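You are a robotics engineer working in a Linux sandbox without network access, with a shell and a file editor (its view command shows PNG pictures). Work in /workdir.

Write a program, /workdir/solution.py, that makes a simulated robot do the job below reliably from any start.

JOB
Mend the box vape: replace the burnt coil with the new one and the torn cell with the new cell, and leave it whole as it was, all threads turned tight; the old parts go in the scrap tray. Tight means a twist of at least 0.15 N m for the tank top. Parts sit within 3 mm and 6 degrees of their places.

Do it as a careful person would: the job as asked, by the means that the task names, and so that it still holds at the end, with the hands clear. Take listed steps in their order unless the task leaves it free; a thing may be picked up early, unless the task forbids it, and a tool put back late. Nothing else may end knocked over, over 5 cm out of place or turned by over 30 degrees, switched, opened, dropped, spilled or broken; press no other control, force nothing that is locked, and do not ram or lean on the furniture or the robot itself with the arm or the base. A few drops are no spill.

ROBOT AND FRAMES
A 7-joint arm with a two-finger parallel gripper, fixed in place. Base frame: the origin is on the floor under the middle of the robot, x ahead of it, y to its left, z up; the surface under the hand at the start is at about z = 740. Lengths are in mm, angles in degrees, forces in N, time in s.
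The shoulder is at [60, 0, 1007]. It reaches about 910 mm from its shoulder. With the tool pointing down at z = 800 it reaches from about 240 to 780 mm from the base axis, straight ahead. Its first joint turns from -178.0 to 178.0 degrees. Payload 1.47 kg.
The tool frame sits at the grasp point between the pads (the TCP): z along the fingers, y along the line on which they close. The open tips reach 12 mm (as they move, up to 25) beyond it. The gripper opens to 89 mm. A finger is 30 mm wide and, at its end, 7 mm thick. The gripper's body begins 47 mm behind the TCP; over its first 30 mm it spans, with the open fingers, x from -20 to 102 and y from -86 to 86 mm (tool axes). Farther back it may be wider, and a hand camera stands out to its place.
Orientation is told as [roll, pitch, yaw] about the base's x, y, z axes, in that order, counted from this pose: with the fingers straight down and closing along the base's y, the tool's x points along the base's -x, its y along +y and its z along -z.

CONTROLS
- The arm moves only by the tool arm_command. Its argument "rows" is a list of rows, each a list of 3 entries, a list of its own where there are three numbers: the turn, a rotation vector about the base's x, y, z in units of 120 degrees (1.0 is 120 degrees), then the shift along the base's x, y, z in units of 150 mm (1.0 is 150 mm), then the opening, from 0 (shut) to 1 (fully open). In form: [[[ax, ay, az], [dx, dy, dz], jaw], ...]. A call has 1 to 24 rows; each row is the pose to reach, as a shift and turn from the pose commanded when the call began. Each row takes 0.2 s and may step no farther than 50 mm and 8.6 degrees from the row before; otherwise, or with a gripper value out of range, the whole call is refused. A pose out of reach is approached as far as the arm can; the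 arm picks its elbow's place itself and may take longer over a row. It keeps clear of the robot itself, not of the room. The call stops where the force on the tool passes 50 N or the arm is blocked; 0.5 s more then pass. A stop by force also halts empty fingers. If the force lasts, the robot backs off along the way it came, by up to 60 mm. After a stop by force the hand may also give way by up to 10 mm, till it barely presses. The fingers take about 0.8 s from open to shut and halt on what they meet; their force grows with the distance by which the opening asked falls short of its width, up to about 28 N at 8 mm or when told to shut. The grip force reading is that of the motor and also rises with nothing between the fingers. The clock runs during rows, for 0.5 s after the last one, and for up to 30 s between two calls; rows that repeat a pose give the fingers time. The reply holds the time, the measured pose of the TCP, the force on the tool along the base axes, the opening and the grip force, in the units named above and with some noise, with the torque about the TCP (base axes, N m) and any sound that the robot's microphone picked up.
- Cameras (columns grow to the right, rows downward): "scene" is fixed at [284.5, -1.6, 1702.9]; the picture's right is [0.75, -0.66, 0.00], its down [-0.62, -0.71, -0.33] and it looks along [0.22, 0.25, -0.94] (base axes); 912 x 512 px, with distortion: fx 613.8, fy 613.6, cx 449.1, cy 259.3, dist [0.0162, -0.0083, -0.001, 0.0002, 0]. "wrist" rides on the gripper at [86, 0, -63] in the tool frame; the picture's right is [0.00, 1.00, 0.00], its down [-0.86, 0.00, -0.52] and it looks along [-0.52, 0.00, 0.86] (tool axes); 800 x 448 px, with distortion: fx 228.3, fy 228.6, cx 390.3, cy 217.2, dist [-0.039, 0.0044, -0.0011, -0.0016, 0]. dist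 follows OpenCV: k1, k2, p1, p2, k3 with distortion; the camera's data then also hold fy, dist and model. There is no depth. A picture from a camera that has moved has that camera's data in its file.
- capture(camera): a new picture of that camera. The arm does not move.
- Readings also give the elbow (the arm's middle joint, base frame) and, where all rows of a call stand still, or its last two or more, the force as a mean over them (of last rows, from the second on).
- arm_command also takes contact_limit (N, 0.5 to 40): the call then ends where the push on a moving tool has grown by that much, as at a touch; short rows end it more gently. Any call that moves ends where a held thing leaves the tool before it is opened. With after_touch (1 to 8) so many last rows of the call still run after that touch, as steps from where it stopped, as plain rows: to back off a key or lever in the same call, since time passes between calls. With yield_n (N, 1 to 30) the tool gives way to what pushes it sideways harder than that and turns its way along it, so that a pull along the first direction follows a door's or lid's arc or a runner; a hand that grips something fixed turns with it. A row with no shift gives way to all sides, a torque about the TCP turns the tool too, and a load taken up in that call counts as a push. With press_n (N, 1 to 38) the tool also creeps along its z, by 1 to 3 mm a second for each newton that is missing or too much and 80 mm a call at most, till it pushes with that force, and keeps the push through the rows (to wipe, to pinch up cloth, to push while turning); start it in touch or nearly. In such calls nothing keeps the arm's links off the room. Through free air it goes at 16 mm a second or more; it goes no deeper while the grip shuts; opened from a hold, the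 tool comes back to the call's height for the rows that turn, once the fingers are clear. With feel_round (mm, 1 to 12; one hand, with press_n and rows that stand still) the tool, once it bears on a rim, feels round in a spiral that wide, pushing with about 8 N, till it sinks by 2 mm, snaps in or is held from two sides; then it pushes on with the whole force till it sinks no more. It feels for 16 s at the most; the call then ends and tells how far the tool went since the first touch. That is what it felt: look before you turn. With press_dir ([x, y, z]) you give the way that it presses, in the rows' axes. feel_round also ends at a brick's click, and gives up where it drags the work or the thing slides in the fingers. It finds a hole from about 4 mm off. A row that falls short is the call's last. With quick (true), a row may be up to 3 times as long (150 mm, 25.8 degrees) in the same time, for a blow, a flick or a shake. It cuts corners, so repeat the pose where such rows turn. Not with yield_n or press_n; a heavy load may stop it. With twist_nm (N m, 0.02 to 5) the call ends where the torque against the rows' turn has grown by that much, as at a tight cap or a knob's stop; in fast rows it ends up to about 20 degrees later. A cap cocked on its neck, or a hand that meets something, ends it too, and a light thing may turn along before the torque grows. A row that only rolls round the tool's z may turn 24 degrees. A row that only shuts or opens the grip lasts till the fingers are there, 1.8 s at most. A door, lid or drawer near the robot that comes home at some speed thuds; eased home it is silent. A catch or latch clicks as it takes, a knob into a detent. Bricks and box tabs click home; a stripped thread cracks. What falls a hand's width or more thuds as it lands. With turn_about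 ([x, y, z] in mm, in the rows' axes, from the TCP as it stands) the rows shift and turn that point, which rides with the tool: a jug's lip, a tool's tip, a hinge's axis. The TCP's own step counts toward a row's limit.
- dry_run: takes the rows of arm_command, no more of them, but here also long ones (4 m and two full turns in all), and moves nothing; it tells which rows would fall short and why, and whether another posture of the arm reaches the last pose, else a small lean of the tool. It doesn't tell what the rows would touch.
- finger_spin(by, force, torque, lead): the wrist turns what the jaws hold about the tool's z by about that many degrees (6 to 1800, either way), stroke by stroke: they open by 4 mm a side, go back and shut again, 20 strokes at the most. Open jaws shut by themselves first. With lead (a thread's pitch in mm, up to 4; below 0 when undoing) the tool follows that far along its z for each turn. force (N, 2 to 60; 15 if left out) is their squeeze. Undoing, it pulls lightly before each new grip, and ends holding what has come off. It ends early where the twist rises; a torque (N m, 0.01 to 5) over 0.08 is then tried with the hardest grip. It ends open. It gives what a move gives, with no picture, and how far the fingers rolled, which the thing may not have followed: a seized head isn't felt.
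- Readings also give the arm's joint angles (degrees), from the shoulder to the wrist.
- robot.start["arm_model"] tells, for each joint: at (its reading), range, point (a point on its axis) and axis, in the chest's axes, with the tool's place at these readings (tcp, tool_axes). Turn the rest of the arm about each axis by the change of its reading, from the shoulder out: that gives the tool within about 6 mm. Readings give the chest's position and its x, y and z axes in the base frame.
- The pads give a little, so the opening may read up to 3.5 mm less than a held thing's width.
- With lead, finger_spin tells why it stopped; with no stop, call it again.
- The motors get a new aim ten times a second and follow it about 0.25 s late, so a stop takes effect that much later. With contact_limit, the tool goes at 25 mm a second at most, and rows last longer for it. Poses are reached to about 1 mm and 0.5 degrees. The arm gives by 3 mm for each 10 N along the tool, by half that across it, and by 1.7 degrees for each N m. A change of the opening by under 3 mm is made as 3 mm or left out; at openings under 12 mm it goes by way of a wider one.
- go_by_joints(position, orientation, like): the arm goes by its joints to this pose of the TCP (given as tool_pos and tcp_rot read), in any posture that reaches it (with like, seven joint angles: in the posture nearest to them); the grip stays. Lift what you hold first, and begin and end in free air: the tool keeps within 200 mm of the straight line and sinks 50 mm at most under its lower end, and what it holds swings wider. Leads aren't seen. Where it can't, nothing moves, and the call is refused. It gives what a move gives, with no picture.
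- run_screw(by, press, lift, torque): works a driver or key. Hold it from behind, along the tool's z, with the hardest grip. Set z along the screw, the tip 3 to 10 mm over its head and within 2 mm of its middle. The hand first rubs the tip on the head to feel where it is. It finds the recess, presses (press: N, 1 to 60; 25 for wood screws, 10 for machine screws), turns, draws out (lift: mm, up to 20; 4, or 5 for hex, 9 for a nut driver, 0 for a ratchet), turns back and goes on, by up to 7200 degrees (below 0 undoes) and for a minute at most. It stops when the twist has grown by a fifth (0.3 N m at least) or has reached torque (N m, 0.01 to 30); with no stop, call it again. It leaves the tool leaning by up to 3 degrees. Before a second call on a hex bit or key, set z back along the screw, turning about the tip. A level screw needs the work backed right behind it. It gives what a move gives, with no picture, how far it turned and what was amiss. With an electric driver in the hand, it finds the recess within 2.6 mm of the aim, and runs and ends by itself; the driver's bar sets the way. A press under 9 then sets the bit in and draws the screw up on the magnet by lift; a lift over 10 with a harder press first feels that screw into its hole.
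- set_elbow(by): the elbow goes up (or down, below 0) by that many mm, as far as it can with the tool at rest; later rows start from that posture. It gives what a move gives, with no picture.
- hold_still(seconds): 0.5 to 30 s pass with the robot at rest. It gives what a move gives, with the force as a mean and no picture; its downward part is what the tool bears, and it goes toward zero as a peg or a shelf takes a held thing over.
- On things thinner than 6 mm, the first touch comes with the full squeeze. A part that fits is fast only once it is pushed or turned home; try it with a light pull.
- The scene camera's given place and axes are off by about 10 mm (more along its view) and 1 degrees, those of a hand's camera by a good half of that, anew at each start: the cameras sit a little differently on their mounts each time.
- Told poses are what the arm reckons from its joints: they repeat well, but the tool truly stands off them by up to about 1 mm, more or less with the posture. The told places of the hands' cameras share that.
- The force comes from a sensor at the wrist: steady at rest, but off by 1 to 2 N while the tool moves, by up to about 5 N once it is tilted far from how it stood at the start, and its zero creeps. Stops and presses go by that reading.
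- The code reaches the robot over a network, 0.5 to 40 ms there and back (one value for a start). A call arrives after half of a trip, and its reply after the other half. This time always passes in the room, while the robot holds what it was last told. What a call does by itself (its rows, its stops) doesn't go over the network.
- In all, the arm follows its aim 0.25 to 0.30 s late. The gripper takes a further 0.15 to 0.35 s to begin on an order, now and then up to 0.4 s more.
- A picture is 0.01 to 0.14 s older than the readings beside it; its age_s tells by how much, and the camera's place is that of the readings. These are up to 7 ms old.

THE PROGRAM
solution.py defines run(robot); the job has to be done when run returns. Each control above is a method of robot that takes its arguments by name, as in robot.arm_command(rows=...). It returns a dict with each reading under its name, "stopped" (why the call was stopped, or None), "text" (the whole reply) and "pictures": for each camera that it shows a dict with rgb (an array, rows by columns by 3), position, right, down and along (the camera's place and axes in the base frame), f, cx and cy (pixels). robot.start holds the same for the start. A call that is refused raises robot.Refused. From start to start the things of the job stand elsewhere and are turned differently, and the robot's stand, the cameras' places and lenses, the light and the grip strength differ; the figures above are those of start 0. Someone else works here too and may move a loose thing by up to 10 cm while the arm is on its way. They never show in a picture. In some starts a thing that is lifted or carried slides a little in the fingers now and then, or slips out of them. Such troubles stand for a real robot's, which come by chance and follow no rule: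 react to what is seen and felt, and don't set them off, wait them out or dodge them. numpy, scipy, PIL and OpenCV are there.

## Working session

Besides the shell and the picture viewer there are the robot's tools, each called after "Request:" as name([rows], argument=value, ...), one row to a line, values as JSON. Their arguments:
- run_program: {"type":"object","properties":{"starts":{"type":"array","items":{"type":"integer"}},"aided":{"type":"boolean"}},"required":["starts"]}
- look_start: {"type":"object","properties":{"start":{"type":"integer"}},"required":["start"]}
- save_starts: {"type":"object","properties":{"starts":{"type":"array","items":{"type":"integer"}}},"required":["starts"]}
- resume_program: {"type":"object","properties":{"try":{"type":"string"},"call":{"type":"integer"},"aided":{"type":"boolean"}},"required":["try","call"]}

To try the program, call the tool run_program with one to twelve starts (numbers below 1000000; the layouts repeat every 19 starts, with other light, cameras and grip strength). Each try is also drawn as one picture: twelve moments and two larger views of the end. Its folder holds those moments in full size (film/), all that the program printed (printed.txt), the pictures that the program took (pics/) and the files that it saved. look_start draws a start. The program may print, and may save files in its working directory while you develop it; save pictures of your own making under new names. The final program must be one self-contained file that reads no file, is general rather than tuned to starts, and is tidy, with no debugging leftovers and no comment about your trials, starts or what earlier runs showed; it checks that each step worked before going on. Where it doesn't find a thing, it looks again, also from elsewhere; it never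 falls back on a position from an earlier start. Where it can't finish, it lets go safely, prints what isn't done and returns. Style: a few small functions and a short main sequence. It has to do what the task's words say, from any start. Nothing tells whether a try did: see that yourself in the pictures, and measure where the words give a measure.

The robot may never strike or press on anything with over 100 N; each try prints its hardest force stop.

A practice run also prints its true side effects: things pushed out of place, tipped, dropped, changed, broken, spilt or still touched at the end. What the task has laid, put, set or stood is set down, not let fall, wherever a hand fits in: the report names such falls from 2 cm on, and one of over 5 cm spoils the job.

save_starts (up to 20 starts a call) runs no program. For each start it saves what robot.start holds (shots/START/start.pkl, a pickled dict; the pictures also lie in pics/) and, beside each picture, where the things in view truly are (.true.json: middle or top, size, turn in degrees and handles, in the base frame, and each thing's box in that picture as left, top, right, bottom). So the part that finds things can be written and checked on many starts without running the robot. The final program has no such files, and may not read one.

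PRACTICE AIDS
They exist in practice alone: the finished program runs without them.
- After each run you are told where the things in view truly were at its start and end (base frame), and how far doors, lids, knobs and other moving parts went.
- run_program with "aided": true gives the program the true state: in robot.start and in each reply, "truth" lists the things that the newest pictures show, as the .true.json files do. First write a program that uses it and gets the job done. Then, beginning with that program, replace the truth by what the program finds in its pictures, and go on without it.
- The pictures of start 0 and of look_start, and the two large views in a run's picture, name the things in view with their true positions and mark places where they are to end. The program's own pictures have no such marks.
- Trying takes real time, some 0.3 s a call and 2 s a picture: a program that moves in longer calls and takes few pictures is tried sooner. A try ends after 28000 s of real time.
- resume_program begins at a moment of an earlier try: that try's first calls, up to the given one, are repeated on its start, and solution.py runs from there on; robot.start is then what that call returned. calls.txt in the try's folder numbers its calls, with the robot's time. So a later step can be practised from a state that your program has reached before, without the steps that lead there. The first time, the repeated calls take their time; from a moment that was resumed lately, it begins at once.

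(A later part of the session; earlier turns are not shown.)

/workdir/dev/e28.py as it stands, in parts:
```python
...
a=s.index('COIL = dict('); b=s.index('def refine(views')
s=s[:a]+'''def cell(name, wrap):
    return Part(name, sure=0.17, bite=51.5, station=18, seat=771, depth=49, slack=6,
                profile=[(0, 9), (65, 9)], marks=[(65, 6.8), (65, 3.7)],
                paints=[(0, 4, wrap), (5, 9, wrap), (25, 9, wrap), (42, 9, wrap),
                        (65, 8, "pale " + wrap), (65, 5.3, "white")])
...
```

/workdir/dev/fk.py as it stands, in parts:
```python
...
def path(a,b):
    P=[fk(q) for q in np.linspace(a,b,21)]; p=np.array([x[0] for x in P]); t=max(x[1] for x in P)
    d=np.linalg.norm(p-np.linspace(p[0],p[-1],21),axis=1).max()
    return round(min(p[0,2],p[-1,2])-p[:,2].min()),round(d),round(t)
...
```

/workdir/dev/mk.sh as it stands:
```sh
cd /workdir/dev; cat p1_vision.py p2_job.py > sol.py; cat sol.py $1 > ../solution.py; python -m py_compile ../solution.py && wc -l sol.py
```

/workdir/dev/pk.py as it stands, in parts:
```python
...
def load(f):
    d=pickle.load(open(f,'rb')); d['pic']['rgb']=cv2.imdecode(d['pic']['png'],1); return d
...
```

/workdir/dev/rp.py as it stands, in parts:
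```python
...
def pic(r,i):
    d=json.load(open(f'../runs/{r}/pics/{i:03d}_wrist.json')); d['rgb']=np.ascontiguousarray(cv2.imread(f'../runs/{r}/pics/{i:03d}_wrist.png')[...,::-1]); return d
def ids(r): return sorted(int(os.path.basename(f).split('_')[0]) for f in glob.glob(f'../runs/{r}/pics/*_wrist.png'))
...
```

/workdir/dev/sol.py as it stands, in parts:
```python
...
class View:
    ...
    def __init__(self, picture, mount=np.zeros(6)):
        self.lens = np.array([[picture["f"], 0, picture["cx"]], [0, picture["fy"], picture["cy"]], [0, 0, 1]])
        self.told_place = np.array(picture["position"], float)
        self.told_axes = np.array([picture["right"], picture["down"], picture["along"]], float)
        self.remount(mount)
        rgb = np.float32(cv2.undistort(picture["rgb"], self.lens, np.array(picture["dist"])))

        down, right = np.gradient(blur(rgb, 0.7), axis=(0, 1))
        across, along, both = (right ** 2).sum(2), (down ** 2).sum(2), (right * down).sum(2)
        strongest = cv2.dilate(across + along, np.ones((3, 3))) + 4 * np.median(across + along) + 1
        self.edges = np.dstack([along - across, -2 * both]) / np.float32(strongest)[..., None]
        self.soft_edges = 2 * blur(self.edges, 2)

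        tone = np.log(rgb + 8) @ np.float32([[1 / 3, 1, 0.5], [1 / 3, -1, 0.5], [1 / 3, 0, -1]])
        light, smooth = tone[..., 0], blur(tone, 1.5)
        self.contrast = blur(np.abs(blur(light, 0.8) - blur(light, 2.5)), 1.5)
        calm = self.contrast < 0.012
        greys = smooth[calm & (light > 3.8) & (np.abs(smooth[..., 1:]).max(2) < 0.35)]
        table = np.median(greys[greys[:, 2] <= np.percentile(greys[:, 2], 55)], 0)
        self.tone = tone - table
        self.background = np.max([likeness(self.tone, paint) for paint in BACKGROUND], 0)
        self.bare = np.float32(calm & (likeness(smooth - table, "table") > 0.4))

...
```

View /tmp/a.png

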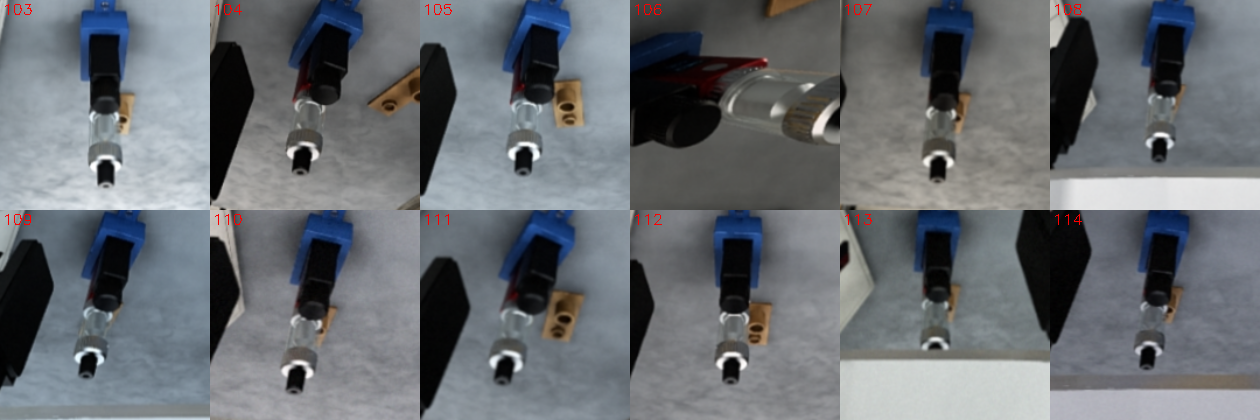

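```bash
cd /workdir/dev; cat > /tmp/q5.py <<'E'
import sys; sys.path.insert(0,'/workdir/dev')
from rp import *
ims=[]
for s in (103,108,109,110,111,104):
    r=f'059_start{s}'; I=ids(r)
    caps=[int(l.split()[0]) for l in open(f'../runs/{r}/calls.txt') if 'capture' in l]; mp=dict(zip(I[::-1],caps[::-1]))
    for k,i in enumerate(I[:-1]):
        if json.load(open(f'../runs/{r}/pics/{i:03d}_wrist.json'))['position'][2]>=960: continue
        im=cv2.resize(pic(r,i)['rgb'][110:370,260:540],(106,98),interpolation=cv2.INTER_AREA); im=np.uint8(255*(im/255.)**0.7)
        cv2.putText(im,f'{s} +{mp[I[k+1]]-mp[i]}',(2,11),0,0.4,(255,0,0),1); ims.append(im)
    if s in (111,): ims+=[0*ims[0]]*(-len(ims)%12)
ims+=[0*ims[0]]*(-len(ims)%12)
cv2.imwrite('/tmp/a.png',np.vstack([np.hstack(ims[k:k+12]) for k in range(0,len(ims),12)])[...,::-1])
E
python /tmp/q5.py
```

```text
(no output)
```

View /tmp/a.png

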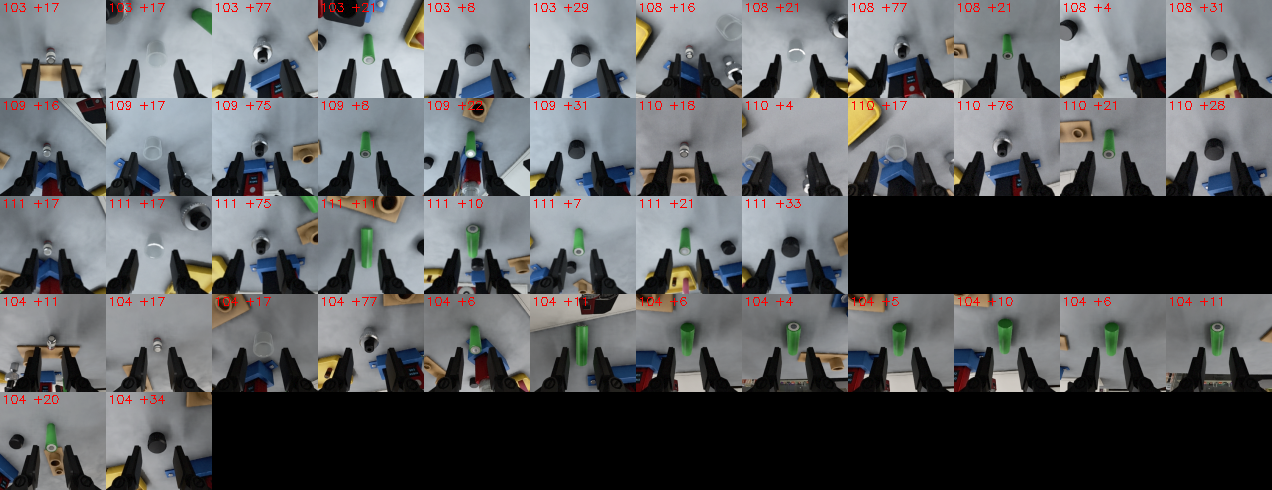

